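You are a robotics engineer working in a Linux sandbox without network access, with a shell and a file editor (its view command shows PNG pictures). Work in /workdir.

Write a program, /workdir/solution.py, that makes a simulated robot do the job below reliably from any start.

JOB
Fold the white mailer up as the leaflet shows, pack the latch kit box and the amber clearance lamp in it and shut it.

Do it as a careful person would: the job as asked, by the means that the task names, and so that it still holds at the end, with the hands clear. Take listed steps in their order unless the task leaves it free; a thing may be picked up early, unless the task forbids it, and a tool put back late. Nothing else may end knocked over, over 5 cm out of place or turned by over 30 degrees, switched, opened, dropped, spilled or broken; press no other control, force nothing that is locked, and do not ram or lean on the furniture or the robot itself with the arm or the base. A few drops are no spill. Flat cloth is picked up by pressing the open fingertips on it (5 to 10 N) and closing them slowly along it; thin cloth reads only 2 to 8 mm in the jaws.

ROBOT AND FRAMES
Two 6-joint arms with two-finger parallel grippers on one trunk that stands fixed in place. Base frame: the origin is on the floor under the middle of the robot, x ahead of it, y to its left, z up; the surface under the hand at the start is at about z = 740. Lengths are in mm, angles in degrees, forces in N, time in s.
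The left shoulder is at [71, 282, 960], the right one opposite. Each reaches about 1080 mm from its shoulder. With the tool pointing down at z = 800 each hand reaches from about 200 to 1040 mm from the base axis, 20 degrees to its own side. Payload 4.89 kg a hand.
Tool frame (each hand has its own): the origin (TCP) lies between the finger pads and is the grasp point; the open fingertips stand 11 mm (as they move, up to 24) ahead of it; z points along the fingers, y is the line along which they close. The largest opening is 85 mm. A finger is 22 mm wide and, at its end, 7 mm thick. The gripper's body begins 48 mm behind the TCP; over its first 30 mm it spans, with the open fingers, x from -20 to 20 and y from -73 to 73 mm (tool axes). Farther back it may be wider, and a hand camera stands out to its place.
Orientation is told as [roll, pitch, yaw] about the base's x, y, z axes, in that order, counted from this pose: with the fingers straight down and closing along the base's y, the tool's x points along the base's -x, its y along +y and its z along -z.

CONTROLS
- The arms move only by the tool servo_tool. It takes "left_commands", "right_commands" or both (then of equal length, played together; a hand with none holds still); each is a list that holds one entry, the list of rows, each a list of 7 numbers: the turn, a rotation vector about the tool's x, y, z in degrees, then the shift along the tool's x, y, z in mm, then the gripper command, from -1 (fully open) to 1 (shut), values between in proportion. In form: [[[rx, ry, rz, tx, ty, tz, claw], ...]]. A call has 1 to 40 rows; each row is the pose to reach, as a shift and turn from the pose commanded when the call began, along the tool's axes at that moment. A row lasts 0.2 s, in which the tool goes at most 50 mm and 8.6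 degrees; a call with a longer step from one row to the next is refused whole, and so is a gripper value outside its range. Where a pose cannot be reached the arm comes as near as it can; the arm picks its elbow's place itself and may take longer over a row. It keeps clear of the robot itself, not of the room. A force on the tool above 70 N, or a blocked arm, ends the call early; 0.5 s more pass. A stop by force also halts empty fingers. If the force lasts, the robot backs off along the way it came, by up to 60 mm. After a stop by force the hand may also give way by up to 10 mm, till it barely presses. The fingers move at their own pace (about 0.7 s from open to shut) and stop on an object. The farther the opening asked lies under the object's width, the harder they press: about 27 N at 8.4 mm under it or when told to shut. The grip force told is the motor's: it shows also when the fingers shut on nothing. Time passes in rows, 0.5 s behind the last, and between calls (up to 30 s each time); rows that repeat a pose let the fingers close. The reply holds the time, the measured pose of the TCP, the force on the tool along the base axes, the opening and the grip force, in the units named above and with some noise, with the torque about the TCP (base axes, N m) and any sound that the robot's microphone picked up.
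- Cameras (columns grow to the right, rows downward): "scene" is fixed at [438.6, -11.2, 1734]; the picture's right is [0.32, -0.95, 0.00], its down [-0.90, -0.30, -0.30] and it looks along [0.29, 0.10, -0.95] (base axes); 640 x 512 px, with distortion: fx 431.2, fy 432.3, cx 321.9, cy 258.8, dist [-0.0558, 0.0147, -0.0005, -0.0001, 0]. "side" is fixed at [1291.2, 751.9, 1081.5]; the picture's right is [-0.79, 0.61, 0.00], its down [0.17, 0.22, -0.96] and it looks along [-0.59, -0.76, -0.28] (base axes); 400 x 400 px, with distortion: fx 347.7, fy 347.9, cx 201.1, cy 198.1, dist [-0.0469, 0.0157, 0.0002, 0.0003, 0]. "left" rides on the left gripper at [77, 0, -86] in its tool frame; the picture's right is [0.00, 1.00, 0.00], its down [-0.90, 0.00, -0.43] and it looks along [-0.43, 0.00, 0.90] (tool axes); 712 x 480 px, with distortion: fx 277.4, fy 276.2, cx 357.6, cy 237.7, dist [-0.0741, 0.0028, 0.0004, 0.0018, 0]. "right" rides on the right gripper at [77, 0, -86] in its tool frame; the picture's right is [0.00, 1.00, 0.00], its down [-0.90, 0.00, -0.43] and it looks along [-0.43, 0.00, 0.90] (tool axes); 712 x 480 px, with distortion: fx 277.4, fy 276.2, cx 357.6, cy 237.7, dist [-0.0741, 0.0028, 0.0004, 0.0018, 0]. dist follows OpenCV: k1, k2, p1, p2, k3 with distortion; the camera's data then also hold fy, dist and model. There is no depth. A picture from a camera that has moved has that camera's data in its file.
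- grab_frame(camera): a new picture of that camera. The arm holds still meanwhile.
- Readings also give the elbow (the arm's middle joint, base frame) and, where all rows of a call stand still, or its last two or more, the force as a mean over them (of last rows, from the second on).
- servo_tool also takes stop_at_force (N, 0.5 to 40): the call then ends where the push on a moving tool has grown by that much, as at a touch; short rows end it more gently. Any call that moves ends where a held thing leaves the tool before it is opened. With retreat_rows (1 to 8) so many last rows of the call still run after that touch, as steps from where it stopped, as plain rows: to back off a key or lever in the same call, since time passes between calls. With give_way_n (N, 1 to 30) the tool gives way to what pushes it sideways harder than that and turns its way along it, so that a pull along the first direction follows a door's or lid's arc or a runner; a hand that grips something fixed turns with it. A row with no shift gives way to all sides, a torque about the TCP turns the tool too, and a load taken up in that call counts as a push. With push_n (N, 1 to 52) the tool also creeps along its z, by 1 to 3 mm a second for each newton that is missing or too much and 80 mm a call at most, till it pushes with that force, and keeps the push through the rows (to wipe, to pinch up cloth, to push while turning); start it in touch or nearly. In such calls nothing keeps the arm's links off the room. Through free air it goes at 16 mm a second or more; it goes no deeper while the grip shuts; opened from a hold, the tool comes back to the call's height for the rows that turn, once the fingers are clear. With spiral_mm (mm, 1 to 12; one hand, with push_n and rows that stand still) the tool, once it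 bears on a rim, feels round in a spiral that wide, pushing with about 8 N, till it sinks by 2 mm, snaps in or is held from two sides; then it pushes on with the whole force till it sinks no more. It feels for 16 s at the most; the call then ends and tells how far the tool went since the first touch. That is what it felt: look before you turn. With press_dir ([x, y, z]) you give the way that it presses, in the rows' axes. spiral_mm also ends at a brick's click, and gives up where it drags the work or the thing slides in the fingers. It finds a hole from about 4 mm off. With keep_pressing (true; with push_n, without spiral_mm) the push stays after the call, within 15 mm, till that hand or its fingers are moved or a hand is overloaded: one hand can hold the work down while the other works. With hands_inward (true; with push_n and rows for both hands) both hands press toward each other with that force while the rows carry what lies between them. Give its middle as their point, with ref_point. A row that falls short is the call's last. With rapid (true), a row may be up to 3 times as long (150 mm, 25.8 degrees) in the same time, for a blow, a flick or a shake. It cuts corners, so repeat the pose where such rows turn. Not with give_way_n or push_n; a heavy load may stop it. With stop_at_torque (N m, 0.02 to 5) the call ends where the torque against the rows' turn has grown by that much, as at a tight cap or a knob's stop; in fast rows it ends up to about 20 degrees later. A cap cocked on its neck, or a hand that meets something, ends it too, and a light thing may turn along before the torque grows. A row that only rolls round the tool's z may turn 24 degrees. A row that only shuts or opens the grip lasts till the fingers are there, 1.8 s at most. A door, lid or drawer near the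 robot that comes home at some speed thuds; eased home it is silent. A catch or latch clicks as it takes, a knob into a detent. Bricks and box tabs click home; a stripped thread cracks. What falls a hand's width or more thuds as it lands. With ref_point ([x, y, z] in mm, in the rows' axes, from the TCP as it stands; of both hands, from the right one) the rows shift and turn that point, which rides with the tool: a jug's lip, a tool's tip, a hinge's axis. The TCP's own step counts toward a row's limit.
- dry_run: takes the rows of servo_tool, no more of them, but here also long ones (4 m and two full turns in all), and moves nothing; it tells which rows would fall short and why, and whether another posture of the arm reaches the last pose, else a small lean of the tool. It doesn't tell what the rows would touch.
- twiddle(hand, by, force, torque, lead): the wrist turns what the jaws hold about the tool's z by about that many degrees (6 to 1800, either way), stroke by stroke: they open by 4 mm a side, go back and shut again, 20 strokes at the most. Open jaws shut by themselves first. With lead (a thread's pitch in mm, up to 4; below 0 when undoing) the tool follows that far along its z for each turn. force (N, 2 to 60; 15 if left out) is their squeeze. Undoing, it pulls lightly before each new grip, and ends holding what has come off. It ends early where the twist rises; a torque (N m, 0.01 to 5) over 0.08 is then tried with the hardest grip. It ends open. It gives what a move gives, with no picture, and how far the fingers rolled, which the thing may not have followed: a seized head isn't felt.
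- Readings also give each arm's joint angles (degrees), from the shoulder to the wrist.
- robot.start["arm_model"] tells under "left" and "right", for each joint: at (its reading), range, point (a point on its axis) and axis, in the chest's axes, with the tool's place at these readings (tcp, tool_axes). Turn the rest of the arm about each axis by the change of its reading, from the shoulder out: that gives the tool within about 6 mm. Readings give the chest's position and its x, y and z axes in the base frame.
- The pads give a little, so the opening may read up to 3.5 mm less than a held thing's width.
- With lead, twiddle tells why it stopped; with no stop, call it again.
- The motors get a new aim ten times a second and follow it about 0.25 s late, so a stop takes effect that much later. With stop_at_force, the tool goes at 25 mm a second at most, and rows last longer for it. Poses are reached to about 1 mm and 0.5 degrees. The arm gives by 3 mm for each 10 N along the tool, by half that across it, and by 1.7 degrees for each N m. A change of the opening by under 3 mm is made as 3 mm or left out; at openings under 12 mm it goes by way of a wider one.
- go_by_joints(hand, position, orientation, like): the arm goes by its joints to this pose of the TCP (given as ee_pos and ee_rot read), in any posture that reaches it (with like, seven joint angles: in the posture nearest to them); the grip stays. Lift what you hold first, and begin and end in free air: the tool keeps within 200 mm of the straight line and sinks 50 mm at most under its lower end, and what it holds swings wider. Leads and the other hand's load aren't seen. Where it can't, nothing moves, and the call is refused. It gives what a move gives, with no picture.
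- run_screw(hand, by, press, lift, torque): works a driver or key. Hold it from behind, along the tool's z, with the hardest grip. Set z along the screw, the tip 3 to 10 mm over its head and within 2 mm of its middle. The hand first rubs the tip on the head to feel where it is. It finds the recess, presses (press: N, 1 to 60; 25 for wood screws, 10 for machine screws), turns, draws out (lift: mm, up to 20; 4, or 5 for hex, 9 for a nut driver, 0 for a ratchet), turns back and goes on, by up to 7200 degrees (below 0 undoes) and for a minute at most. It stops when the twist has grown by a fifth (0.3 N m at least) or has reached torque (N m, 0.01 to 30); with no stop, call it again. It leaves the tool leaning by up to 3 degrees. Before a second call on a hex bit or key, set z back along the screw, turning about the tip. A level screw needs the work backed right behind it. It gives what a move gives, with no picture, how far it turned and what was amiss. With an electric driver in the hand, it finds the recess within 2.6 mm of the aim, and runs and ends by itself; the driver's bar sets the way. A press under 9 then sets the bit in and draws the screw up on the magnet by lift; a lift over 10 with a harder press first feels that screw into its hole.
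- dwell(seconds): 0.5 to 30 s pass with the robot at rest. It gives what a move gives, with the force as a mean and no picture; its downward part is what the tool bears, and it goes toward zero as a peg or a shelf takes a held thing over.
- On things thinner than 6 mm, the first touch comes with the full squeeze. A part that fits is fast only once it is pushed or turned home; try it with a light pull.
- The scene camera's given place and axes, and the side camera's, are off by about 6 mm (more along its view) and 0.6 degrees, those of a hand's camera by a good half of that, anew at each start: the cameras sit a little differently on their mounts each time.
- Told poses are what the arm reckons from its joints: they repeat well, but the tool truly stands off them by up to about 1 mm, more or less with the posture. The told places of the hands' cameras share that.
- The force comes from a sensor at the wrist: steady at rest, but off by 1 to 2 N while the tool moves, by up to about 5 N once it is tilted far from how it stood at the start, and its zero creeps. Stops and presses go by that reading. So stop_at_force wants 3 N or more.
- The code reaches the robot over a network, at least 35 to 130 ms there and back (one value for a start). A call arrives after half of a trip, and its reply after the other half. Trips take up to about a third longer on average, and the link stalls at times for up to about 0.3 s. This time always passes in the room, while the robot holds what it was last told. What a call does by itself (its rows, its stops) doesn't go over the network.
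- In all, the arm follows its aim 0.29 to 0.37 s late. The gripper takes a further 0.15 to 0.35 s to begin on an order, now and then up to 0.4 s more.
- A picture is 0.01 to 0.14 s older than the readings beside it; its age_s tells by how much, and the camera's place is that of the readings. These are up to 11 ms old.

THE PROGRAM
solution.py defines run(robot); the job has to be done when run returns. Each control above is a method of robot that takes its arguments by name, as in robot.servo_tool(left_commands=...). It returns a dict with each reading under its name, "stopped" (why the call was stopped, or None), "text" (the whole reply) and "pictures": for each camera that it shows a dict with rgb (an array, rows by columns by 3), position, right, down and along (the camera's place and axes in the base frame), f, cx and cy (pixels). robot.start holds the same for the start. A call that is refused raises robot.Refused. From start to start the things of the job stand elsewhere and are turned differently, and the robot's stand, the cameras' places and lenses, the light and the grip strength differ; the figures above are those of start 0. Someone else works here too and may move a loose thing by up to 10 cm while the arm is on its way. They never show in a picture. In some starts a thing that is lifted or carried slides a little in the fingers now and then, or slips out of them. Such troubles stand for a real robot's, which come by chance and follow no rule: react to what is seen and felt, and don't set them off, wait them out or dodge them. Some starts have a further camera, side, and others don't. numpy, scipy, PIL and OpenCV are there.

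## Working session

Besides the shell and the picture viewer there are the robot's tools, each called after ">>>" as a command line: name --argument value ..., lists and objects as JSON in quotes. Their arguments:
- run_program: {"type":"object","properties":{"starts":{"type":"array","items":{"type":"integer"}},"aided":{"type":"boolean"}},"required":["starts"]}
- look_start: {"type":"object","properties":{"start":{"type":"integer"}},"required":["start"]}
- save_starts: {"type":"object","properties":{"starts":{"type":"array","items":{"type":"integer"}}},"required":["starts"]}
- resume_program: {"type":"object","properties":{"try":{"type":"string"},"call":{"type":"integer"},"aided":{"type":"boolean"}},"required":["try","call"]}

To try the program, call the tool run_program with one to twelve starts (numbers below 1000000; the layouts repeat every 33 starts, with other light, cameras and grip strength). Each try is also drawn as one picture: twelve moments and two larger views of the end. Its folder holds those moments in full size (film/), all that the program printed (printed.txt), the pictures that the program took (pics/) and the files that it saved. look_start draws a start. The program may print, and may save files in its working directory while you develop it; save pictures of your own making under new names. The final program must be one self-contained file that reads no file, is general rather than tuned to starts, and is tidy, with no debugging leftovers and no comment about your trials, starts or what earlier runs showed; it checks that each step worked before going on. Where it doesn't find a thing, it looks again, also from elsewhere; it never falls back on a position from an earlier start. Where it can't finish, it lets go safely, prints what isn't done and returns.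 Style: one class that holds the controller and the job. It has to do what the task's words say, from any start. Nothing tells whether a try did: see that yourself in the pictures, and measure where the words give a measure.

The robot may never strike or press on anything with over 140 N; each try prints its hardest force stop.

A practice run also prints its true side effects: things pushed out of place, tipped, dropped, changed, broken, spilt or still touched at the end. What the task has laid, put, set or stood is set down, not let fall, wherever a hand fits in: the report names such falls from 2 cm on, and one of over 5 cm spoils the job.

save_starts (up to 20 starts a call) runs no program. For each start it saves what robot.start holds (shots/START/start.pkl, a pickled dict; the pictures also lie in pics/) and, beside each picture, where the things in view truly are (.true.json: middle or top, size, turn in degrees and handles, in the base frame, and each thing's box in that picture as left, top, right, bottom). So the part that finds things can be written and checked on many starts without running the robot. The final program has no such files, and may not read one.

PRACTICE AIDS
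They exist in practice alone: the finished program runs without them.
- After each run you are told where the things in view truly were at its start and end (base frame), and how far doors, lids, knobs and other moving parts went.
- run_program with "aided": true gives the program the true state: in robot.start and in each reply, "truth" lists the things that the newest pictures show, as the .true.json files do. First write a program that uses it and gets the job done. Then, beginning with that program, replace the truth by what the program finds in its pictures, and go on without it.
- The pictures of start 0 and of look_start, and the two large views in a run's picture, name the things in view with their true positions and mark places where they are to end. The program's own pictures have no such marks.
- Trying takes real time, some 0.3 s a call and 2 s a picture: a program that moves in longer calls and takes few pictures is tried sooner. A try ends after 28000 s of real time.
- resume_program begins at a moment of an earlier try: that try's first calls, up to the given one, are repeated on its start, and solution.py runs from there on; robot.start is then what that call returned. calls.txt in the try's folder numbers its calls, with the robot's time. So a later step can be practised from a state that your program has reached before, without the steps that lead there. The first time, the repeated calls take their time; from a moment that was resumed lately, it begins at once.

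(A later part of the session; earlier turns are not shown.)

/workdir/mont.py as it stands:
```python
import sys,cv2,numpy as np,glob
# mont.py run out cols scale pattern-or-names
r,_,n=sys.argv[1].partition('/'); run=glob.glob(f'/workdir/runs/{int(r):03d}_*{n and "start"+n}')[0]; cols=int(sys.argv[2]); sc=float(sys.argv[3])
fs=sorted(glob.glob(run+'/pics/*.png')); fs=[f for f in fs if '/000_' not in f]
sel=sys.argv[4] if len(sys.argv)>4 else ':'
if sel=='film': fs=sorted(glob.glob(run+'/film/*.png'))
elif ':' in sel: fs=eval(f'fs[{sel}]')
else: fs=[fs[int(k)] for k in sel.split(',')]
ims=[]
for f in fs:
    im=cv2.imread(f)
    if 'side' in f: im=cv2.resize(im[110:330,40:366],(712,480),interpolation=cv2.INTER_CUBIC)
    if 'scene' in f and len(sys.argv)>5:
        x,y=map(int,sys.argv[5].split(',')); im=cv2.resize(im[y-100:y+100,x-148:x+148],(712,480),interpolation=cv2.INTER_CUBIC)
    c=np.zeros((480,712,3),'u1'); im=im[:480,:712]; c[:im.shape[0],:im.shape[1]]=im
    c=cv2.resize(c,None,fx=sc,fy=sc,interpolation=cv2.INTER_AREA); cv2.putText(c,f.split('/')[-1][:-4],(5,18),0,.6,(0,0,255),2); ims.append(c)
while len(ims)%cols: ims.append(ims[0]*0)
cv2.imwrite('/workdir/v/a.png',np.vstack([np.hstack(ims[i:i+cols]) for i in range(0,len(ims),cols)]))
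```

>>> run_program --starts '[2022,2057,2091,2125,2162,2196,2230,2264,2298,2332,2366,2400]' --aided false

```text
start 2022: the program ran to its end; ended at 1156 s after 603 calls; force stops 0; side effects: none; picture: runs/073_start2022/film.png
truly, at the start (base frame, mm): white mailer middle [738.0, 49.0, 741.0], turned -154.0 degrees; latch kit box middle [977.0, 331.0, 749.0], turned -115.0 degrees; white mailer inside top [740.0, 46.0, 743.0], turned -154.0 degrees; amber clearance lamp middle [537.0, -142.0, 749.0], turned -135.0 degrees; white mailer right inner wall middle [564.0, -37.0, 741.0], turned to 0.0 degrees (shut 90.0, open 0.0); white mailer right wall top middle [594.0, -21.0, 741.0], turned to 0.0 degrees (shut 90.0, open 0.0); white mailer right back ear middle [673.0, -76.0, 741.0], turned to 0.0 degrees (shut 90.0, open 0.0); white mailer right lid wing middle [719.0, -149.0, 741.0], turned to 0.0 degrees (shut 90.0, open 0.0); white mailer right outer wall middle [626.0, -6.0, 741.0], turned to -0.0 degrees (shut 90.0, open 0.0); brown bullet plug middle [656.0, -372.0, 746.0], turned 45.0 degrees; white mailer left front ear middle [802.0, 175.0, 741.0], turned to -0.0 degrees (shut 90.0, open 0.0); brown bullet plug middle [634.0, -395.0, 746.0], turned 45.0 degrees; green bullet plug middle [617.0, -411.0, 746.0], turned 45.0 degrees; white mailer front wall middle [700.0, 126.0, 741.0], turned to 0.0 degrees (shut 90.0, open 0.0); green bullet plug middle [595.0, -434.0, 746.0], turned 45.0 degrees; white mailer right front ear middle [599.0, 74.0, 741.0], turned to -0.0 degrees (shut 90.0, open 0.0)
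truly, at the end (base frame, mm): white mailer middle [664.0, -1.0, 741.0], turned -106.0 degrees; latch kit box middle [677.0, 36.0, 752.0], turned 166.0 degrees; white mailer inside top [668.0, -2.0, 743.0], turned -106.0 degrees; amber clearance lamp middle [662.0, -26.0, 752.0], turned 164.0 degrees; green bullet plug middle [595.0, -434.0, 746.0], turned 45.0 degrees; green bullet plug middle [617.0, -411.0, 746.0], turned 45.0 degrees; brown bullet plug middle [634.0, -395.0, 746.0], turned 45.0 degrees; brown bullet plug middle [656.0, -372.0, 746.0], turned 45.0 degrees; green test lead middle [696.0, -512.0, 742.0]; white mailer right wall top middle [639.0, -88.0, 804.0], turned to 92.5 degrees (shut 90.0, open 0.0); white mailer right front ear middle [610.0, -79.0, 772.0], turned to 89.5 degrees (shut 90.0, open 0.0); brown test lead middle [734.0, -473.0, 742.0]
truly, parts that move: white mailer right inner wall turns from 90 (shut) to 0 (open) degrees: 0 at the start, -0.1 to 109.8 on the way, 86.9 at the end; white mailer right wall top turns from 90 (shut) to 0 (open) degrees: 0 at the start, 0 to 99.2 on the way, 92.5 at the end; white mailer right back ear turns from 90 (shut) to 0 (open) degrees: 0 at the start, -40.6 to 147.4 on the way, 89.5 at the end; white mailer right lid wing turns from 90 (shut) to 0 (open) degrees: 0 at the start, -0.2 to 160.1 on the way, 94.9 at the end; white mailer right outer wall turns from 90 (shut) to 0 (open) degrees: -0 at the start, -0 to 90.4 on the way, 89.6 at the end; white mailer left front ear turns from 90 (shut) to 0 (open) degrees: -0 at the start, -32.7 to 148 on the way, 89.5 at the end; white mailer front wall turns from 90 (shut) to 0 (open) degrees: 0 at the start, 0 to 149.7 on the way, 89.4 at the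 end; white mailer right front ear turns from 90 (shut) to 0 (open) degrees: -0 at the start, -32.7 to 144.5 on the way, 89.5 at the end
The mailer is folded, packed and shut.

start 2057: the program ran to its end; ended at 1058 s after 593 calls; force stops 0; side effects: none; picture: runs/073_start2057/film.png
truly, at the start (base frame, mm): white mailer middle [743.0, 230.0, 741.0], turned -121.0 degrees; latch kit box middle [1018.0, 354.0, 749.0], turned -152.0 degrees; white mailer inside top [746.0, 228.0, 743.0], turned -121.0 degrees; amber clearance lamp middle [510.0, -43.0, 749.0], turned -125.0 degrees; white mailer right inner wall middle [643.0, 63.0, 741.0], turned to 0.0 degrees (shut 90.0, open 0.0); white mailer right wall top middle [661.0, 92.0, 741.0], turned to 0.0 degrees (shut 90.0, open 0.0); white mailer right outer wall middle [678.0, 122.0, 741.0], turned to -0.0 degrees (shut 90.0, open 0.0); white mailer right back ear middle [756.0, 89.0, 741.0], turned to 0.0 degrees (shut 90.0, open 0.0); white mailer right front ear middle [612.0, 175.0, 741.0], turned to -0.0 degrees (shut 90.0, open 0.0); white mailer right lid wing middle [834.0, 52.0, 741.0], turned to 0.0 degrees (shut 90.0, open 0.0); brown bullet plug middle [656.0, -301.0, 746.0], turned 45.0 degrees; white mailer front wall middle [669.0, 273.0, 741.0], turned to 0.0 degrees (shut 90.0, open 0.0); brown bullet plug middle [634.0, -324.0, 746.0], turned 45.0 degrees; white mailer left front ear middle [729.0, 370.0, 741.0], turned to -0.0 degrees (shut 90.0, open 0.0); green bullet plug middle [617.0, -340.0, 746.0], turned 45.0 degrees; white mailer back wall middle [816.0, 186.0, 741.0], turned to -0.0 degrees (shut 90.0, open 0.0)
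truly, at the end (base frame, mm): white mailer middle [638.0, 9.0, 741.0], turned -106.0 degrees; latch kit box middle [653.0, 47.0, 752.0], turned 164.0 degrees; white mailer inside top [641.0, 8.0, 743.0], turned -106.0 degrees; amber clearance lamp middle [632.0, -12.0, 752.0], turned 164.0 degrees; green bullet plug middle [595.0, -363.0, 746.0], turned 45.0 degrees; green bullet plug middle [617.0, -340.0, 746.0], turned 45.0 degrees; brown bullet plug middle [634.0, -324.0, 746.0], turned 45.0 degrees; brown bullet plug middle [656.0, -301.0, 746.0], turned 45.0 degrees; green test lead middle [696.0, -441.0, 742.0]; white mailer right wall top middle [613.0, -77.0, 804.0], turned to 92.8 degrees (shut 90.0, open 0.0); brown test lead middle [734.0, -402.0, 742.0]; white mailer right front ear middle [583.0, -69.0, 772.0], turned to 89.5 degrees (shut 90.0, open 0.0); white mailer right outer wall middle [612.0, -80.0, 773.0], turned to 89.6 degrees (shut 90.0, open 0.0); white mailer right inner wall middle [614.0, -74.0, 773.0], turned to 86.5 degrees (shut 90.0, open 0.0)
truly, parts that move: white mailer right inner wall turns from 90 (shut) to 0 (open) degrees: 0 at the start, 0 to 109.4 on the way, 86.5 at the end; white mailer right wall top turns from 90 (shut) to 0 (open) degrees: 0 at the start, -0.8 to 99 on the way, 92.8 at the end; white mailer right outer wall turns from 90 (shut) to 0 (open) degrees: -0 at the start, -0 to 90.5 on the way, 89.6 at the end; white mailer right back ear turns from 90 (shut) to 0 (open) degrees: 0 at the start, -51 to 147.7 on the way, 89.5 at the end; white mailer right front ear turns from 90 (shut) to 0 (open) degrees: -0 at the start, -28.5 to 144.8 on the way, 89.5 at the end; white mailer right lid wing turns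 from 90 (shut) to 0 (open) degrees: 0 at the start, 0 to 159.8 on the way, 94.5 at the end; white mailer front wall turns from 90 (shut) to 0 (open) degrees: 0 at the start, 0 to 148.7 on the way, 89.4 at the end; white mailer left front ear turns from 90 (shut) to 0 (open) degrees: -0 at the start, -28.5 to 145.3 on the way, 89.5 at the end
The mailer is folded, packed and shut.

start 2091: the program ran to its end; ended at 108 s after 99 calls; force stops 0; side effects: none; picture: runs/073_start2091/film.png
truly, at the start (base frame, mm): white mailer middle [772.0, 226.0, 741.0], turned -150.0 degrees; latch kit box middle [985.0, 411.0, 749.0], turned -145.0 degrees; white mailer inside top [774.0, 223.0, 743.0], turned -150.0 degrees; amber clearance lamp middle [537.0, -71.0, 749.0], turned -135.0 degrees; white mailer right inner wall middle [605.0, 128.0, 741.0], turned to 0.0 degrees (shut 90.0, open 0.0); brown bullet plug middle [656.0, -301.0, 746.0], turned 45.0 degrees; white mailer right front ear middle [632.0, 241.0, 741.0], turned to -0.0 degrees (shut 90.0, open 0.0); white mailer right lid wing middle [768.0, 26.0, 741.0], turned to 0.0 degrees (shut 90.0, open 0.0); white mailer right back ear middle [717.0, 96.0, 741.0], turned to 0.0 degrees (shut 90.0, open 0.0); white mailer right wall top middle [634.0, 145.0, 741.0], turned to 0.0 degrees (shut 90.0, open 0.0); brown bullet plug middle [634.0, -324.0, 746.0], turned 45.0 degrees; white mailer front wall middle [729.0, 299.0, 741.0], turned to 0.0 degrees (shut 90.0, open 0.0); green bullet plug middle [617.0, -340.0, 746.0], turned 45.0 degrees; white mailer right outer wall middle [665.0, 163.0, 741.0], turned to -0.0 degrees (shut 90.0, open 0.0); green bullet plug middle [595.0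, -363.0, 746.0], turned 45.0 degrees; white mailer left front ear middle [828.0, 356.0, 741.0], turned to -0.0 degrees (shut 90.0, open 0.0)
truly, at the end (base frame, mm): white mailer middle [772.0, 226.0, 741.0], turned -150.0 degrees; latch kit box middle [985.0, 411.0, 749.0], turned -145.0 degrees; white mailer inside top [774.0, 223.0, 743.0], turned -150.0 degrees; amber clearance lamp middle [394.0, -106.0, 749.0], turned -136.0 degrees; green bullet plug middle [595.0, -363.0, 746.0], turned 45.0 degrees; green bullet plug middle [617.0, -340.0, 746.0], turned 45.0 degrees; brown bullet plug middle [634.0, -324.0, 746.0], turned 45.0 degrees; brown bullet plug middle [656.0, -301.0, 746.0], turned 45.0 degrees; white mailer right front ear middle [632.0, 241.0, 741.0], turned to -0.0 degrees (shut 90.0, open 0.0); green test lead middle [696.0, -441.0, 742.0]; white mailer front wall middle [729.0, 299.0, 741.0], turned to 0.0 degrees (shut 90.0, open 0.0); brown test lead middle [734.0, -402.0, 742.0]
truly, parts that move: white mailer right inner wall turns from 90 (shut) to 0 (open) degrees: 0 at the start, 0 to 0 on the way, 0 at the end; white mailer right front ear turns from 90 (shut) to 0 (open) degrees: -0 at the start, -0 to -0 on the way, -0 at the end; white mailer right lid wing turns from 90 (shut) to 0 (open) degrees: 0 at the start, 0 to 0 on the way, 0 at the end; white mailer right back ear turns from 90 (shut) to 0 (open) degrees: 0 at the start, 0 to 0 on the way, 0 at the end; white mailer right wall top turns from 90 (shut) to 0 (open) degrees: 0 at the start, 0 to 0 on the way, 0 at the end; white mailer front wall turns from 90 (shut) to 0 (open) degrees: 0 at the start, 0 to 0 on the way, 0 at the end; white mailer right outer wall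 turns from 90 (shut) to 0 (open) degrees: -0 at the start, -0 to -0 on the way, -0 at the end; white mailer left front ear turns from 90 (shut) to 0 (open) degrees: -0 at the start, -0 to -0 on the way, -0 at the end
Trouble: stopped in row 6 (right hand): the held thing left the tool; the commanded pose is now the measured one
Not done: lay the lamp aside, lay the blank ready, check the cameras, raise the back wall, bend the front wall, raise the front wall, fold the right back ear, fold the right front ear, fold the left back ear, fold the left front ear, square the front wall, square the back wall, bend the left wall, raise the left wall, lock the left wall, bend the right wall, raise the right wall, lock the right wall, pack the latch kit box, pack the amber clearance lamp, fold the right wing, fold the left wing, bend the tuck flap, fold the tuck flap, shut the lid

start 2125: the program ran to its end; ended at 1140 s after 600 calls; force stops 0; side effects: none; picture: runs/073_start2125/film.png
truly, at the start (base frame, mm): white mailer middle [732.0, 116.0, 741.0], turned -142.0 degrees; latch kit box middle [948.0, 314.0, 749.0], turned -164.0 degrees; white mailer inside top [734.0, 113.0, 743.0], turned -142.0 degrees; amber clearance lamp middle [497.0, -133.0, 749.0], turned -115.0 degrees; white mailer right inner wall middle [578.0, -3.0, 741.0], turned to 0.0 degrees (shut 90.0, open 0.0); white mailer right wall top middle [606.0, 18.0, 741.0], turned to 0.0 degrees (shut 90.0, open 0.0); white mailer right outer wall middle [633.0, 39.0, 741.0], turned to -0.0 degrees (shut 90.0, open 0.0); white mailer right back ear middle [694.0, -20.0, 741.0], turned to 0.0 degrees (shut 90.0, open 0.0); white mailer front wall middle [680.0, 183.0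, 741.0], turned to 0.0 degrees (shut 90.0, open 0.0); white mailer right lid wing middle [753.0, -82.0, 741.0], turned to 0.0 degrees (shut 90.0, open 0.0); white mailer right front ear middle [590.0, 113.0, 741.0], turned to -0.0 degrees (shut 90.0, open 0.0); white mailer left front ear middle [770.0, 252.0, 741.0], turned to -0.0 degrees (shut 90.0, open 0.0); white mailer back wall middle [784.0, 48.0, 741.0], turned to -0.0 degrees (shut 90.0, open 0.0); brown bullet plug middle [656.0, -372.0, 746.0], turned 45.0 degrees; white mailer lid middle [836.0, -18.0, 741.0], turned to -0.0 degrees (shut 90.0, open 0.0); brown bullet plug middle [634.0, -395.0, 746.0], turned 45.0 degrees
truly, at the end (base frame, mm): white mailer middle [664.0, -1.0, 741.0], turned -105.0 degrees; latch kit box middle [677.0, 36.0, 752.0], turned 165.0 degrees; white mailer inside top [668.0, -2.0, 743.0], turned -105.0 degrees; amber clearance lamp middle [661.0, -26.0, 752.0], turned 165.0 degrees; green bullet plug middle [595.0, -434.0, 746.0], turned 45.0 degrees; green bullet plug middle [617.0, -411.0, 746.0], turned 45.0 degrees; brown bullet plug middle [634.0, -395.0, 746.0], turned 45.0 degrees; brown bullet plug middle [656.0, -372.0, 746.0], turned 45.0 degrees; green test lead middle [696.0, -512.0, 742.0]; white mailer right wall top middle [641.0, -88.0, 804.0], turned to 93.0 degrees (shut 90.0, open 0.0); white mailer right front ear middle [611.0, -80.0, 772.0], turned to 89.5 degrees (shut 90.0, open 0.0); brown test lead middle [734.0, -473.0, 742.0]
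truly, parts that move: white mailer right inner wall turns from 90 (shut) to 0 (open) degrees: 0 at the start, 0 to 108.6 on the way, 86.3 at the end; white mailer right wall top turns from 90 (shut) to 0 (open) degrees: 0 at the start, 0 to 98.2 on the way, 93 at the end; white mailer right outer wall turns from 90 (shut) to 0 (open) degrees: -0 at the start, -0 to 90.4 on the way, 89.6 at the end; white mailer right back ear turns from 90 (shut) to 0 (open) degrees: 0 at the start, -46.3 to 148.2 on the way, 89.5 at the end; white mailer front wall turns from 90 (shut) to 0 (open) degrees: 0 at the start, 0 to 151 on the way, 89.4 at the end; white mailer right lid wing turns from 90 (shut) to 0 (open) degrees: 0 at the start, -0.1 to 159.1 on the way, 94.3 at the end; white mailer right front ear turns from 90 (shut) to 0 (open) degrees: -0 at the start, -37.9 to 144.8 on the way, 89.5 at the end; white mailer left front ear turns from 90 (shut) to 0 (open) degrees: -0 at the start, -37.9 to 146.3 on the way, 89.5 at the end
The mailer is folded, packed and shut.

start 2162: the program ran to its end; ended at 1125 s after 643 calls; force stops 1, the hardest at 70 N; side effects: none; picture: runs/073_start2162/film.png
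truly, at the start (base frame, mm): white mailer middle [779.0, 101.0, 741.0], turned -128.0 degrees; latch kit box middle [996.0, 307.0, 749.0], turned -130.0 degrees; white mailer inside top [782.0, 99.0, 743.0], turned -128.0 degrees; amber clearance lamp middle [526.0, -97.0, 749.0], turned -139.0 degrees; brown bullet plug middle [656.0, -372.0, 746.0], turned 45.0 degrees; white mailer left front ear middle [782.0, 242.0, 741.0], turned to -0.0 degrees (shut 90.0, open 0.0); brown bullet plug middle [634.0, -395.0, 746.0], turned 45.0 degrees; green bullet plug middle [617.0, -411.0, 746.0], turned 45.0 degrees; green bullet plug middle [595.0, -434.0, 746.0], turned 45.0 degrees; white mailer front wall middle [712.0, 153.0, 741.0], turned to 0.0 degrees (shut 90.0, open 0.0); white mailer right inner wall middle [660.0, -52.0, 741.0], turned to 0.0 degrees (shut 90.0, open 0.0); white mailer left wall top middle [877.0, 227.0, 741.0], turned to 0.0 degrees (shut 90.0, open 0.0); white mailer left inner wall middle [898.0, 254.0, 741.0], turned to 0.0 degrees (shut 90.0, open 0.0); white mailer left outer wall middle [855.0, 200.0, 741.0], turned to -0.0 degrees (shut 90.0, open 0.0); brown test lead middle [734.0, -473.0, 742.0]; white mailer right wall top middle [681.0, -25.0, 741.0], turned to 0.0 degrees (shut 90.0, open 0.0)
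truly, at the end (base frame, mm): white mailer middle [687.0, 26.0, 741.0], turned -108.0 degrees; latch kit box middle [704.0, 63.0, 752.0], turned 165.0 degrees; white mailer inside top [691.0, 25.0, 743.0], turned -108.0 degrees; amber clearance lamp middle [683.0, 2.0, 752.0], turned 162.0 degrees; green bullet plug middle [595.0, -434.0, 746.0], turned 45.0 degrees; green bullet plug middle [617.0, -411.0, 746.0], turned 45.0 degrees; brown bullet plug middle [634.0, -395.0, 746.0], turned 45.0 degrees; brown bullet plug middle [656.0, -372.0, 746.0], turned 45.0 degrees; green test lead middle [696.0, -512.0, 742.0]; brown test lead middle [734.0, -473.0, 742.0]
truly, parts that move: white mailer left front ear turns from 90 (shut) to 0 (open) degrees: -0 at the start, -29.1 to 146.8 on the way, 89.5 at the end; white mailer front wall turns from 90 (shut) to 0 (open) degrees: 0 at the start, 0 to 148.9 on the way, 89.4 at the end; white mailer right inner wall turns from 90 (shut) to 0 (open) degrees: 0 at the start, 0 to 109.3 on the way, 86.6 at the end; white mailer left wall top turns from 90 (shut) to 0 (open) degrees: 0 at the start, -0.8 to 98.1 on the way, 93.2 at the end; white mailer left inner wall turns from 90 (shut) to 0 (open) degrees: 0 at the start, 0 to 109.1 on the way, 86.2 at the end; white mailer left outer wall turns from 90 (shut) to 0 (open) degrees: -0 at the start, -0 to 90.4 on the way, 89.6 at the end; white mailer right wall top turns from 90 (shut) to 0 (open) degrees: 0 at the start, -0.1 to 98.3 on the way, 92.7 at the end; white mailer right front ear turns from 90 (shut) to 0 (open) degrees: -0 at the start, -29.1 to 145.8 on the way, 89.5 at the end
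Trouble: stopped in row 7 (left hand): the force on the tool passed its limit at 70 N (the readings are from after the stop); the commanded pose is now the measured one
The mailer is folded, packed and shut.

start 2196: the program ran to its end; ended at 1148 s after 624 calls; force stops 0; side effects: none; picture: runs/073_start2196/film.png
truly, at the start (base frame, mm): white mailer middle [733.0, 120.0, 741.0], turned -138.0 degrees; latch kit box middle [980.0, 383.0, 749.0], turned -102.0 degrees; white mailer inside top [736.0, 117.0, 743.0], turned -138.0 degrees; amber clearance lamp middle [537.0, -71.0, 749.0], turned -135.0 degrees; white mailer right inner wall middle [590.0, -11.0, 741.0], turned to 0.0 degrees (shut 90.0, open 0.0); white mailer right wall top middle [616.0, 12.0, 741.0], turned to 0.0 degrees (shut 90.0, open 0.0); white mailer right back ear middle [706.0, -19.0, 741.0], turned to 0.0 degrees (shut 90.0, open 0.0); white mailer right outer wall middle [641.0, 36.0, 741.0], turned to -0.0 degrees (shut 90.0, open 0.0); white mailer right lid wing middle [770.0, -76.0, 741.0], turned to 0.0 degrees (shut 90.0, open 0.0); brown bullet plug middle [656.0, -301.0, 746.0], turned 45.0 degrees; brown bullet plug middle [634.0, -324.0, 746.0], turned 45.0 degrees; green bullet plug middle [617.0, -340.0, 746.0], turned 45.0 degrees; white mailer left front ear middle [761.0, 259.0, 741.0], turned to -0.0 degrees (shut 90.0, open 0.0); white mailer right front ear middle [593.0, 105.0, 741.0], turned to -0.0 degrees (shut 90.0, open 0.0); green bullet plug middle [595.0, -363.0, 746.0], turned 45.0 degrees; white mailer front wall middle [676.0, 183.0, 741.0], turned to 0.0 degrees (shut 90.0, open 0.0)
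truly, at the end (base frame, mm): white mailer middle [637.0, 8.0, 741.0], turned -106.0 degrees; latch kit box middle [652.0, 45.0, 752.0], turned 162.0 degrees; white mailer inside top [641.0, 7.0, 743.0], turned -106.0 degrees; amber clearance lamp middle [633.0, -15.0, 752.0], turned 164.0 degrees; green bullet plug middle [595.0, -363.0, 746.0], turned 45.0 degrees; green bullet plug middle [617.0, -340.0, 746.0], turned 45.0 degrees; brown bullet plug middle [634.0, -324.0, 746.0], turned 45.0 degrees; brown bullet plug middle [656.0, -301.0, 746.0], turned 45.0 degrees; green test lead middle [696.0, -441.0, 742.0]; white mailer right wall top middle [613.0, -79.0, 804.0], turned to 92.9 degrees (shut 90.0, open 0.0); brown test lead middle [734.0, -402.0, 742.0]; white mailer right front ear middle [584.0, -70.0, 772.0], turned to 89.5 degrees (shut 90.0, open 0.0); white mailer right outer wall middle [612.0, -82.0, 773.0], turned to 89.6 degrees (shut 90.0, open 0.0); white mailer right inner wall middle [614.0, -75.0, 773.0], turned to 86.5 degrees (shut 90.0, open 0.0); white mailer right lid wing middle [617.0, -70.0, 779.0], turned to 93.5 degrees (shut 90.0, open 0.0)
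truly, parts that move: white mailer right inner wall turns from 90 (shut) to 0 (open) degrees: 0 at the start, 0 to 110.3 on the way, 86.5 at the end; white mailer right wall top turns from 90 (shut) to 0 (open) degrees: 0 at the start, 0 to 98.1 on the way, 92.9 at the end; white mailer right back ear turns from 90 (shut) to 0 (open) degrees: 0 at the start, -50.7 to 147.7 on the way, 89.5 at the end; white mailer right outer wall turns from 90 (shut) to 0 (open) degrees: -0 at the start, -0.1 to 90.4 on the way, 89.6 at the end; white mailer right lid wing turns from 90 (shut) to 0 (open) degrees: 0 at the start, 0 to 158.5 on the way, 93.5 at the end; white mailer left front ear turns from 90 (shut) to 0 (open) degrees: -0 at the start, -32.6 to 147.9 on the way, 89.5 at the end; white mailer right front ear turns from 90 (shut) to 0 (open) degrees: -0 at the start, -32.6 to 145.4 on the way, 89.5 at the end; white mailer front wall turns from 90 (shut) to 0 (open) degrees: 0 at the start, 0 to 149.7 on the way, 89.4 at the end
Trouble: stopped in row 6 (left hand): the held thing left the tool; the commanded pose is now the measured one
The mailer is folded, packed and shut.

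start 2230: the program ran to its end; ended at 1141 s after 614 calls; force stops 0; side effects: none; picture: runs/073_start2230/film.png
truly, at the start (base frame, mm): white mailer middle [763.0, 84.0, 741.0], turned -136.0 degrees; latch kit box middle [1010.0, 289.0, 749.0], turned -127.0 degrees; white mailer inside top [766.0, 81.0, 743.0], turned -136.0 degrees; amber clearance lamp middle [548.0, -160.0, 749.0], turned -149.0 degrees; white mailer front wall middle [704.0, 145.0, 741.0], turned to 0.0 degrees (shut 90.0, open 0.0); white mailer right front ear middle [623.0, 65.0, 741.0], turned to -0.0 degrees (shut 90.0, open 0.0); white mailer left front ear middle [787.0, 223.0, 741.0], turned to -0.0 degrees (shut 90.0, open 0.0); white mailer right inner wall middle [623.0, -51.0, 741.0], turned to 0.0 degrees (shut 90.0, open 0.0); white mailer right wall top middle [648.0, -27.0, 741.0], turned to 0.0 degrees (shut 90.0, open 0.0); white mailer right outer wall middle [673.0, -3.0, 741.0], turned to -0.0 degrees (shut 90.0, open 0.0); brown bullet plug middle [656.0, -372.0, 746.0], turned 45.0 degrees; brown bullet plug middle [634.0, -395.0, 746.0], turned 45.0 degrees; white mailer left outer wall middle [853.0, 170.0, 741.0], turned to -0.0 degrees (shut 90.0, open 0.0); green bullet plug middle [617.0, -411.0, 746.0], turned 45.0 degrees; white mailer right back ear middle [740.0, -56.0, 741.0], turned to 0.0 degrees (shut 90.0, open 0.0); green bullet plug middle [595.0, -434.0, 746.0], turned 45.0 degrees
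truly, at the end (base frame, mm): white mailer middle [658.0, 1.0, 741.0], turned -105.0 degrees; latch kit box middle [672.0, 39.0, 752.0], turned 166.0 degrees; white mailer inside top [662.0, 0.0, 743.0], turned -105.0 degrees; amber clearance lamp middle [655.0, -24.0, 752.0], turned 165.0 degrees; green bullet plug middle [595.0, -434.0, 746.0], turned 45.0 degrees; green bullet plug middle [617.0, -411.0, 746.0], turned 45.0 degrees; brown bullet plug middle [634.0, -395.0, 746.0], turned 45.0 degrees; brown bullet plug middle [656.0, -372.0, 746.0], turned 45.0 degrees; green test lead middle [696.0, -512.0, 742.0]; white mailer right wall top middle [635.0, -86.0, 804.0], turned to 92.7 degrees (shut 90.0, open 0.0); white mailer right front ear middle [605.0, -78.0, 772.0], turned to 89.5 degrees (shut 90.0, open 0.0); brown test lead middle [734.0, -473.0, 742.0]; white mailer right outer wall middle [634.0, -89.0, 773.0], turned to 89.6 degrees (shut 90.0, open 0.0)
truly, parts that move: white mailer front wall turns from 90 (shut) to 0 (open) degrees: 0 at the start, 0 to 149.7 on the way, 89.4 at the end; white mailer right front ear turns from 90 (shut) to 0 (open) degrees: -0 at the start, -32.7 to 144.3 on the way, 89.5 at the end; white mailer left front ear turns from 90 (shut) to 0 (open) degrees: -0 at the start, -32.7 to 146.8 on the way, 89.5 at the end; white mailer right inner wall turns from 90 (shut) to 0 (open) degrees: 0 at the start, 0 to 109.7 on the way, 86.7 at the end; white mailer right wall top turns from 90 (shut) to 0 (open) degrees: 0 at the start, -0.8 to 98.1 on the way, 92.7 at the end; white mailer right outer wall turns from 90 (shut) to 0 (open) degrees: -0 at the start, -0 to 90.4 on the way, 89.6 at the end; white mailer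 left outer wall turns from 90 (shut) to 0 (open) degrees: -0 at the start, -0.1 to 90.4 on the way, 89.6 at the end; white mailer right back ear turns from 90 (shut) to 0 (open) degrees: 0 at the start, -53.6 to 146.4 on the way, 89.5 at the end
The mailer is folded, packed and shut.

start 2264: the program ran to its end; ended at 1139 s after 611 calls; force stops 0; side effects: none; picture: runs/073_start2264/film.png
truly, at the start (base frame, mm): white mailer middle [734.0, 103.0, 741.0], turned 171.0 degrees; latch kit box middle [967.0, 336.0, 749.0], turned -128.0 degrees; white mailer inside top [733.0, 99.0, 743.0], turned 171.0 degrees; amber clearance lamp middle [505.0, -126.0, 749.0], turned -148.0 degrees; white mailer tuck flap middle [693.0, -144.0, 741.0], turned to -0.0 degrees (shut 90.0, open 0.0); white mailer right front ear middle [635.0, 204.0, 741.0], turned to -0.0 degrees (shut 90.0, open 0.0); white mailer right lid wing middle [602.0, -48.0, 741.0], turned to 0.0 degrees (shut 90.0, open 0.0); white mailer lid middle [706.0, -65.0, 741.0], turned to -0.0 degrees (shut 90.0, open 0.0); white mailer front wall middle [747.0, 187.0, 741.0], turned to 0.0 degrees (shut 90.0, open 0.0); brown bullet plug middle [656.0, -372.0, 746.0], turned 45.0 degrees; white mailer left lid wing middle [810.0, -82.0, 741.0], turned to 0.0 degrees (shut 90.0, open 0.0); white mailer right wall top middle [576.0, 129.0, 741.0], turned to 0.0 degrees (shut 90.0, open 0.0); white mailer right outer wall middle [610.0, 123.0, 741.0], turned to -0.0 degrees (shut 90.0, open 0.0); brown bullet plug middle [634.0, -395.0, 746.0], turned 45.0 degrees; white mailer right inner wall middle [542.0, 134.0, 741.0], turned to 0.0 degrees (shut 90.0, open 0.0);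 white mailer right back ear middle [608.0, 38.0, 741.0], turned to 0.0 degrees (shut 90.0, open 0.0)
truly, at the end (base frame, mm): white mailer middle [668.0, 6.0, 741.0], turned -105.0 degrees; latch kit box middle [681.0, 44.0, 752.0], turned 161.0 degrees; white mailer inside top [672.0, 5.0, 743.0], turned -105.0 degrees; amber clearance lamp middle [666.0, -18.0, 752.0], turned 165.0 degrees; green bullet plug middle [595.0, -434.0, 746.0], turned 45.0 degrees; green bullet plug middle [617.0, -411.0, 746.0], turned 45.0 degrees; brown bullet plug middle [634.0, -395.0, 746.0], turned 45.0 degrees; brown bullet plug middle [656.0, -372.0, 746.0], turned 45.0 degrees; green test lead middle [696.0, -512.0, 742.0]; white mailer right wall top middle [645.0, -81.0, 804.0], turned to 92.9 degrees (shut 90.0, open 0.0); brown test lead middle [734.0, -473.0, 742.0]
truly, parts that move: white mailer tuck flap turns from 90 (shut) to 0 (open) degrees: -0 at the start, -0 to 117.8 on the way, 88.1 at the end; white mailer right front ear turns from 90 (shut) to 0 (open) degrees: -0 at the start, -31.4 to 146.4 on the way, 89.5 at the end; white mailer right lid wing turns from 90 (shut) to 0 (open) degrees: 0 at the start, -0.3 to 158 on the way, 93.2 at the end; white mailer lid turns from 90 (shut) to 0 (open) degrees: -0 at the start, -23.8 to 91.5 on the way, 91.4 at the end; white mailer front wall turns from 90 (shut) to 0 (open) degrees: 0 at the start, 0 to 149.4 on the way, 89.4 at the end; white mailer left lid wing turns from 90 (shut) to 0 (open) degrees: 0 at the start, -1.5 to 162.5 on the way, 95.2 at the end; white mailer right wall top turns from 90 (shut) to 0 (open) degrees: 0 at the start, 0 to 98.2 on the way, 92.9 at the end; white mailer right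 outer wall turns from 90 (shut) to 0 (open) degrees: -0 at the start, -0 to 90.4 on the way, 89.6 at the end
The mailer is folded, packed and shut.

start 2298: the program ran to its end; ended at 1114 s after 604 calls; force stops 0; side effects: none; picture: runs/073_start2298/film.png
truly, at the start (base frame, mm): white mailer middle [761.0, 198.0, 741.0], turned -116.0 degrees; latch kit box middle [989.0, 316.0, 749.0], turned -115.0 degrees; white mailer inside top [764.0, 196.0, 743.0], turned -116.0 degrees; amber clearance lamp middle [538.0, -92.0, 749.0], turned -157.0 degrees; white mailer right inner wall middle [675.0, 24.0, 741.0], turned to 0.0 degrees (shut 90.0, open 0.0); white mailer right wall top middle [690.0, 54.0, 741.0], turned to 0.0 degrees (shut 90.0, open 0.0); white mailer right outer wall middle [705.0, 85.0, 741.0], turned to -0.0 degrees (shut 90.0, open 0.0); white mailer right front ear middle [635.0, 133.0, 741.0], turned to -0.0 degrees (shut 90.0, open 0.0); white mailer right back ear middle [786.0, 58.0, 741.0], turned to 0.0 degrees (shut 90.0, open 0.0); brown bullet plug middle [656.0, -372.0, 746.0], turned 45.0 degrees; white mailer left front ear middle [736.0, 337.0, 741.0], turned to -0.0 degrees (shut 90.0, open 0.0); brown bullet plug middle [634.0, -395.0, 746.0], turned 45.0 degrees; white mailer front wall middle [684.0, 235.0, 741.0], turned to 0.0 degrees (shut 90.0, open 0.0); green bullet plug middle [617.0, -411.0, 746.0], turned 45.0 degrees; white mailer right lid wing middle [866.0, 28.0, 741.0], turned to 0.0 degrees (shut 90.0, open 0.0); green bullet plug middle [595.0, -434.0, 746.0], turned 45.0 degrees
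truly, at the end (base frame, mm): white mailer middle [649.0, -6.0, 741.0], turned -105.0 degrees; latch kit box middle [663.0, 32.0, 752.0], turned 163.0 degrees; white mailer inside top [653.0, -7.0, 743.0], turned -105.0 degrees; amber clearance lamp middle [647.0, -31.0, 752.0], turned 165.0 degrees; green bullet plug middle [595.0, -434.0, 746.0], turned 45.0 degrees; green bullet plug middle [617.0, -411.0, 746.0], turned 45.0 degrees; brown bullet plug middle [634.0, -395.0, 746.0], turned 45.0 degrees; brown bullet plug middle [656.0, -372.0, 746.0], turned 45.0 degrees; white mailer right wall top middle [625.0, -93.0, 804.0], turned to 92.5 degrees (shut 90.0, open 0.0); green test lead middle [696.0, -512.0, 742.0]; white mailer right front ear middle [596.0, -85.0, 772.0], turned to 89.5 degrees (shut 90.0, open 0.0); white mailer right outer wall middle [625.0, -97.0, 773.0], turned to 89.6 degrees (shut 90.0, open 0.0); white mailer right inner wall middle [626.0, -90.0, 773.0], turned to 86.9 degrees (shut 90.0, open 0.0); white mailer right lid wing middle [629.0, -84.0, 779.0], turned to 94.3 degrees (shut 90.0, open 0.0); brown test lead middle [734.0, -473.0, 742.0]
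truly, parts that move: white mailer right inner wall turns from 90 (shut) to 0 (open) degrees: 0 at the start, 0 to 108.7 on the way, 86.9 at the end; white mailer right wall top turns from 90 (shut) to 0 (open) degrees: 0 at the start, -0.1 to 98.4 on the way, 92.5 at the end; white mailer right outer wall turns from 90 (shut) to 0 (open) degrees: -0 at the start, -0 to 90.5 on the way, 89.6 at the end; white mailer right front ear turns from 90 (shut) to 0 (open) degrees: -0 at the start, -31.2 to 145.3 on the way, 89.5 at the end; white mailer right back ear turns from 90 (shut) to 0 (open) degrees: 0 at the start, -48.8 to 148 on the way, 89.5 at the end; white mailer left front ear turns from 90 (shut) to 0 (open) degrees: -0 at the start, -31.2 to 147.3 on the way, 89.5 at the end; white mailer front wall turns from 90 (shut) to 0 (open) degrees: 0 at the start, 0 to 149.4 on the way, 89.4 at the end; white mailer right lid wing turns from 90 (shut) to 0 (open) degrees: 0 at the start, 0 to 158.9 on the way, 94.3 at the end
The mailer is folded, packed and shut.

start 2332: the program ran to its end; ended at 822 s after 520 calls; force stops 0; side effects: none; picture: runs/073_start2332/film.png
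truly, at the start (base frame, mm): white mailer middle [793.0, 167.0, 741.0], turned -145.0 degrees; latch kit box middle [1063.0, 346.0, 749.0], turned -121.0 degrees; white mailer inside top [795.0, 163.0, 743.0], turned -145.0 degrees; amber clearance lamp middle [589.0, -37.0, 749.0], turned -138.0 degrees; white mailer right inner wall middle [633.0, 56.0, 741.0], turned to 0.0 degrees (shut 90.0, open 0.0); white mailer right back ear middle [747.0, 33.0, 741.0], turned to 0.0 degrees (shut 90.0, open 0.0); white mailer right lid wing middle [803.0, -33.0, 741.0], turned to 0.0 degrees (shut 90.0, open 0.0); white mailer right wall top middle [661.0, 75.0, 741.0], turned to 0.0 degrees (shut 90.0, open 0.0); white mailer right outer wall middle [690.0, 95.0, 741.0], turned to -0.0 degrees (shut 90.0, open 0.0); brown bullet plug middle [727.0, -301.0, 746.0], turned 45.0 degrees; brown bullet plug middle [704.0, -324.0, 746.0], turned 45.0 degrees; green bullet plug middle [688.0, -340.0, 746.0], turned 45.0 degrees; white mailer front wall middle [744.0, 237.0, 741.0], turned to 0.0 degrees (shut 90.0, open 0.0); green bullet plug middle [665.0, -363.0, 746.0], turned 45.0 degrees; white mailer right front ear middle [651.0, 171.0, 741.0], turned to -0.0 degrees (shut 90.0, open 0.0); white mailer lid middle [889.0, 27.0, 741.0], turned to -0.0 degrees (shut 90.0, open 0.0)
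truly, at the end (base frame, mm): white mailer middle [670.0, 14.0, 741.0], turned -105.0 degrees; latch kit box middle [1081.0, 342.0, 749.0], turned -116.0 degrees; white mailer inside top [674.0, 13.0, 743.0], turned -105.0 degrees; amber clearance lamp middle [406.0, -99.0, 749.0], turned -137.0 degrees; green bullet plug middle [665.0, -363.0, 746.0], turned 45.0 degrees; green bullet plug middle [688.0, -340.0, 746.0], turned 45.0 degrees; brown bullet plug middle [704.0, -324.0, 746.0], turned 45.0 degrees; brown bullet plug middle [727.0, -301.0, 746.0], turned 45.0 degrees; white mailer right lid wing middle [703.0, -103.0, 857.0], turned to 1.0 degrees (shut 90.0, open 0.0)
truly, parts that move: white mailer right inner wall turns from 90 (shut) to 0 (open) degrees: 0 at the start, -0.1 to 109.3 on the way, 86.5 at the end; white mailer right back ear turns from 90 (shut) to 0 (open) degrees: 0 at the start, -46.6 to 146 on the way, 89.5 at the end; white mailer right lid wing turns from 90 (shut) to 0 (open) degrees: 0 at the start, -0.1 to 1.5 on the way, 1 at the end; white mailer right wall top turns from 90 (shut) to 0 (open) degrees: 0 at the start, -0.6 to 98.7 on the way, 92.9 at the end; white mailer right outer wall turns from 90 (shut) to 0 (open) degrees: -0 at the start, -0 to 90.4 on the way, 89.6 at the end; white mailer front wall turns from 90 (shut) to 0 (open) degrees: 0 at the start, 0 to 149.3 on the way, 89.1 at the end; white mailer right front ear turns from 90 (shut) to 0 (open) degrees: -0 at the start, -30.8 to 144.8 on the way, 89.5 at the end; white mailer lid turns from 90 (shut) to 0 (open) degrees: -0 at the start, -23.4 to 0.3 on the way, -7.1 at the end
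Trouble: the latch kit box is not between the fingers
Trouble: the latch kit box is not between the fingers
Trouble: a thing lies out of reach
Trouble: a thing lies out of reach
Trouble: a thing lies out of reach
Not done: pack the latch kit box, pack the amber clearance lamp, fold the right wing, fold the left wing, bend the tuck flap, fold the tuck flap, shut the lid

start 2366: the program ran to its end; ended at 1133 s after 633 calls; force stops 0; side effects: none; picture: runs/073_start2366/film.png
truly, at the start (base frame, mm): white mailer middle [720.0, 123.0, 741.0], turned 179.0 degrees; latch kit box middle [1011.0, 291.0, 749.0], turned -169.0 degrees; white mailer inside top [720.0, 119.0, 743.0], turned 179.0 degrees; amber clearance lamp middle [512.0, -115.0, 749.0], turned -169.0 degrees; white mailer front wall middle [720.0, 209.0, 741.0], turned to 0.0 degrees (shut 90.0, open 0.0); white mailer right lid wing middle [613.0, -45.0, 741.0], turned to 0.0 degrees (shut 90.0, open 0.0); white mailer right front ear middle [607.0, 208.0, 741.0], turned to -0.0 degrees (shut 90.0, open 0.0); white mailer tuck flap middle [718.0, -126.0, 741.0], turned to -0.0 degrees (shut 90.0, open 0.0); white mailer lid middle [718.0, -46.0, 741.0], turned to -0.0 degrees (shut 90.0, open 0.0); white mailer left front ear middle [834.0, 206.0, 741.0], turned to -0.0 degrees (shut 90.0, open 0.0); white mailer right back ear middle [605.0, 40.0, 741.0], turned to 0.0 degrees (shut 90.0, open 0.0); white mailer back wall middle [719.0, 38.0, 741.0], turned to -0.0 degrees (shut 90.0, open 0.0); white mailer right outer wall middle [595.0, 124.0, 741.0], turned to -0.0 degrees (shut 90.0, open 0.0); white mailer right wall top middle [560.0, 125.0, 741.0],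 turned to 0.0 degrees (shut 90.0, open 0.0); brown bullet plug middle [656.0, -372.0, 746.0], turned 45.0 degrees; white mailer left lid wing middle [823.0, -47.0, 741.0], turned to 0.0 degrees (shut 90.0, open 0.0)
truly, at the end (base frame, mm): white mailer middle [670.0, 0.0, 741.0], turned -107.0 degrees; latch kit box middle [685.0, 39.0, 752.0], turned 164.0 degrees; white mailer inside top [674.0, -1.0, 743.0], turned -107.0 degrees; amber clearance lamp middle [666.0, -23.0, 752.0], turned 163.0 degrees; green bullet plug middle [595.0, -434.0, 746.0], turned 45.0 degrees; green bullet plug middle [617.0, -411.0, 746.0], turned 45.0 degrees; brown bullet plug middle [634.0, -395.0, 746.0], turned 45.0 degrees; brown bullet plug middle [656.0, -372.0, 746.0], turned 45.0 degrees; green test lead middle [696.0, -512.0, 742.0]; white mailer right wall top middle [644.0, -86.0, 804.0], turned to 93.4 degrees (shut 90.0, open 0.0); white mailer right front ear middle [614.0, -77.0, 772.0], turned to 89.5 degrees (shut 90.0, open 0.0); brown test lead middle [734.0, -473.0, 742.0]
truly, parts that move: white mailer front wall turns from 90 (shut) to 0 (open) degrees: 0 at the start, 0 to 148.6 on the way, 89.4 at the end; white mailer right lid wing turns from 90 (shut) to 0 (open) degrees: 0 at the start, -0.1 to 161.1 on the way, 95.2 at the end; white mailer right front ear turns from 90 (shut) to 0 (open) degrees: -0 at the start, -27.9 to 146 on the way, 89.5 at the end; white mailer tuck flap turns from 90 (shut) to 0 (open) degrees: -0 at the start, -0.2 to 119 on the way, 88.1 at the end; white mailer lid turns from 90 (shut) to 0 (open) degrees: -0 at the start, -26.5 to 91.5 on the way, 91.4 at the end; white mailer left front ear turns from 90 (shut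) to 0 (open) degrees: -0 at the start, -27.9 to 146.6 on the way, 89.5 at the end; white mailer right back ear turns from 90 (shut) to 0 (open) degrees: 0 at the start, -54.7 to 148.9 on the way, 89.5 at the end; white mailer back wall turns from 90 (shut) to 0 (open) degrees: -0 at the start, -0.1 to 155.4 on the way, 91 at the end
Trouble: the amber clearance lamp is not between the fingers
The mailer is folded, packed and shut.

start 2400: the program ran to its end; ended at 1109 s after 613 calls; force stops 0; side effects: none; picture: runs/073_start2400/film.png
truly, at the start (base frame, mm): white mailer middle [776.0, 228.0, 741.0], turned -137.0 degrees; latch kit box middle [1020.0, 395.0, 749.0], turned -154.0 degrees; white mailer inside top [779.0, 225.0, 743.0], turned -137.0 degrees; amber clearance lamp middle [533.0, -29.0, 749.0], turned -141.0 degrees; white mailer right inner wall middle [634.0, 96.0, 741.0], turned to 0.0 degrees (shut 90.0, open 0.0); white mailer right back ear middle [750.0, 89.0, 741.0], turned to 0.0 degrees (shut 90.0, open 0.0); white mailer right wall top middle [659.0, 119.0, 741.0], turned to 0.0 degrees (shut 90.0, open 0.0); white mailer right lid wing middle [814.0, 32.0, 741.0], turned to 0.0 degrees (shut 90.0, open 0.0); white mailer right outer wall middle [684.0, 143.0, 741.0], turned to -0.0 degrees (shut 90.0, open 0.0); brown bullet plug middle [692.0, -266.0, 746.0], turned 45.0 degrees; brown bullet plug middle [669.0, -289.0, 746.0], turned 45.0 degrees; white mailer right front ear middle [635.0, 212.0, 741.0], turned to -0.0 degrees (shut 90.0, open 0.0); green bullet plug middle [653.0, -305.0, 746.0], turned 45.0 degrees; white mailer front wall middle [718.0, 290.0, 741.0], turned to 0.0 degrees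 (shut 90.0, open 0.0); green bullet plug middle [630.0, -327.0, 746.0], turned 45.0 degrees; white mailer back wall middle [834.0, 165.0, 741.0], turned to -0.0 degrees (shut 90.0, open 0.0)
truly, at the end (base frame, mm): white mailer middle [658.0, 18.0, 741.0], turned -105.0 degrees; latch kit box middle [673.0, 55.0, 752.0], turned 165.0 degrees; white mailer inside top [662.0, 17.0, 743.0], turned -105.0 degrees; amber clearance lamp middle [656.0, -6.0, 752.0], turned 165.0 degrees; green bullet plug middle [630.0, -327.0, 746.0], turned 45.0 degrees; green bullet plug middle [653.0, -305.0, 746.0], turned 45.0 degrees; brown bullet plug middle [669.0, -289.0, 746.0], turned 45.0 degrees; brown bullet plug middle [692.0, -266.0, 746.0], turned 45.0 degrees; green test lead middle [731.0, -406.0, 742.0]; white mailer right wall top middle [634.0, -69.0, 804.0], turned to 92.8 degrees (shut 90.0, open 0.0)
truly, parts that move: white mailer right inner wall turns from 90 (shut) to 0 (open) degrees: 0 at the start, 0 to 108 on the way, 86.6 at the end; white mailer right back ear turns from 90 (shut) to 0 (open) degrees: 0 at the start, -46.4 to 146.9 on the way, 89.5 at the end; white mailer right wall top turns from 90 (shut) to 0 (open) degrees: 0 at the start, -0.1 to 98.4 on the way, 92.8 at the end; white mailer right lid wing turns from 90 (shut) to 0 (open) degrees: 0 at the start, 0 to 157.9 on the way, 93.1 at the end; white mailer right outer wall turns from 90 (shut) to 0 (open) degrees: -0 at the start, -0 to 90.6 on the way, 89.6 at the end; white mailer right front ear turns from 90 (shut) to 0 (open) degrees: -0 at the start, -34.9 to 145.1 on the way, 89.5 at the end; white mailer front wall turns from 90 (shut) to 0 (open) degrees: 0 at the start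, 0 to 150.2 on the way, 89.4 at the end; white mailer back wall turns from 90 (shut) to 0 (open) degrees: -0 at the start, -0.1 to 153.1 on the way, 91 at the end
Trouble: the amber clearance lamp is not between the fingers
The mailer is folded, packed and shut.
```

```bash
cd /workdir; ls runs/073_start2091/pics | tr '\n' ' '; python3 mont.py 73/2091 4 0.5 0:16
```

```text
000_left.json 000_left.png 000_right.json 000_right.png 000_scene.json 000_scene.png 000_side.json 000_side.png 002_scene.json 002_scene.png 004_scene.json 004_scene.png 005_scene.json 005_scene.png 006_scene.json 006_scene.png 009_right.json 009_right.png 012_right.json 012_right.png 026_scene.json 026_scene.png 027_scene.json 027_scene.png 030_right.json 030_right.png 033_right.json 033_right.png 047_scene.json 047_scene.png 048_scene.json 048_scene.png 049_scene.json 049_scene.png 052_right.json 052_right.png 055_right.json 055_right.png 069_scene.json 069_scene.png 070_scene.json 070_scene.png 071_scene.json 071_scene.png 074_right.json 074_right.png 077_right.json 077_right.png 091_scene.json 091_scene.png 092_scene.json 092_scene.png 093_scene.json 093_scene.png 096_right.json 096_right.png 099_right.json 099_right.png 113_scene.json 113_scene.png 
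```

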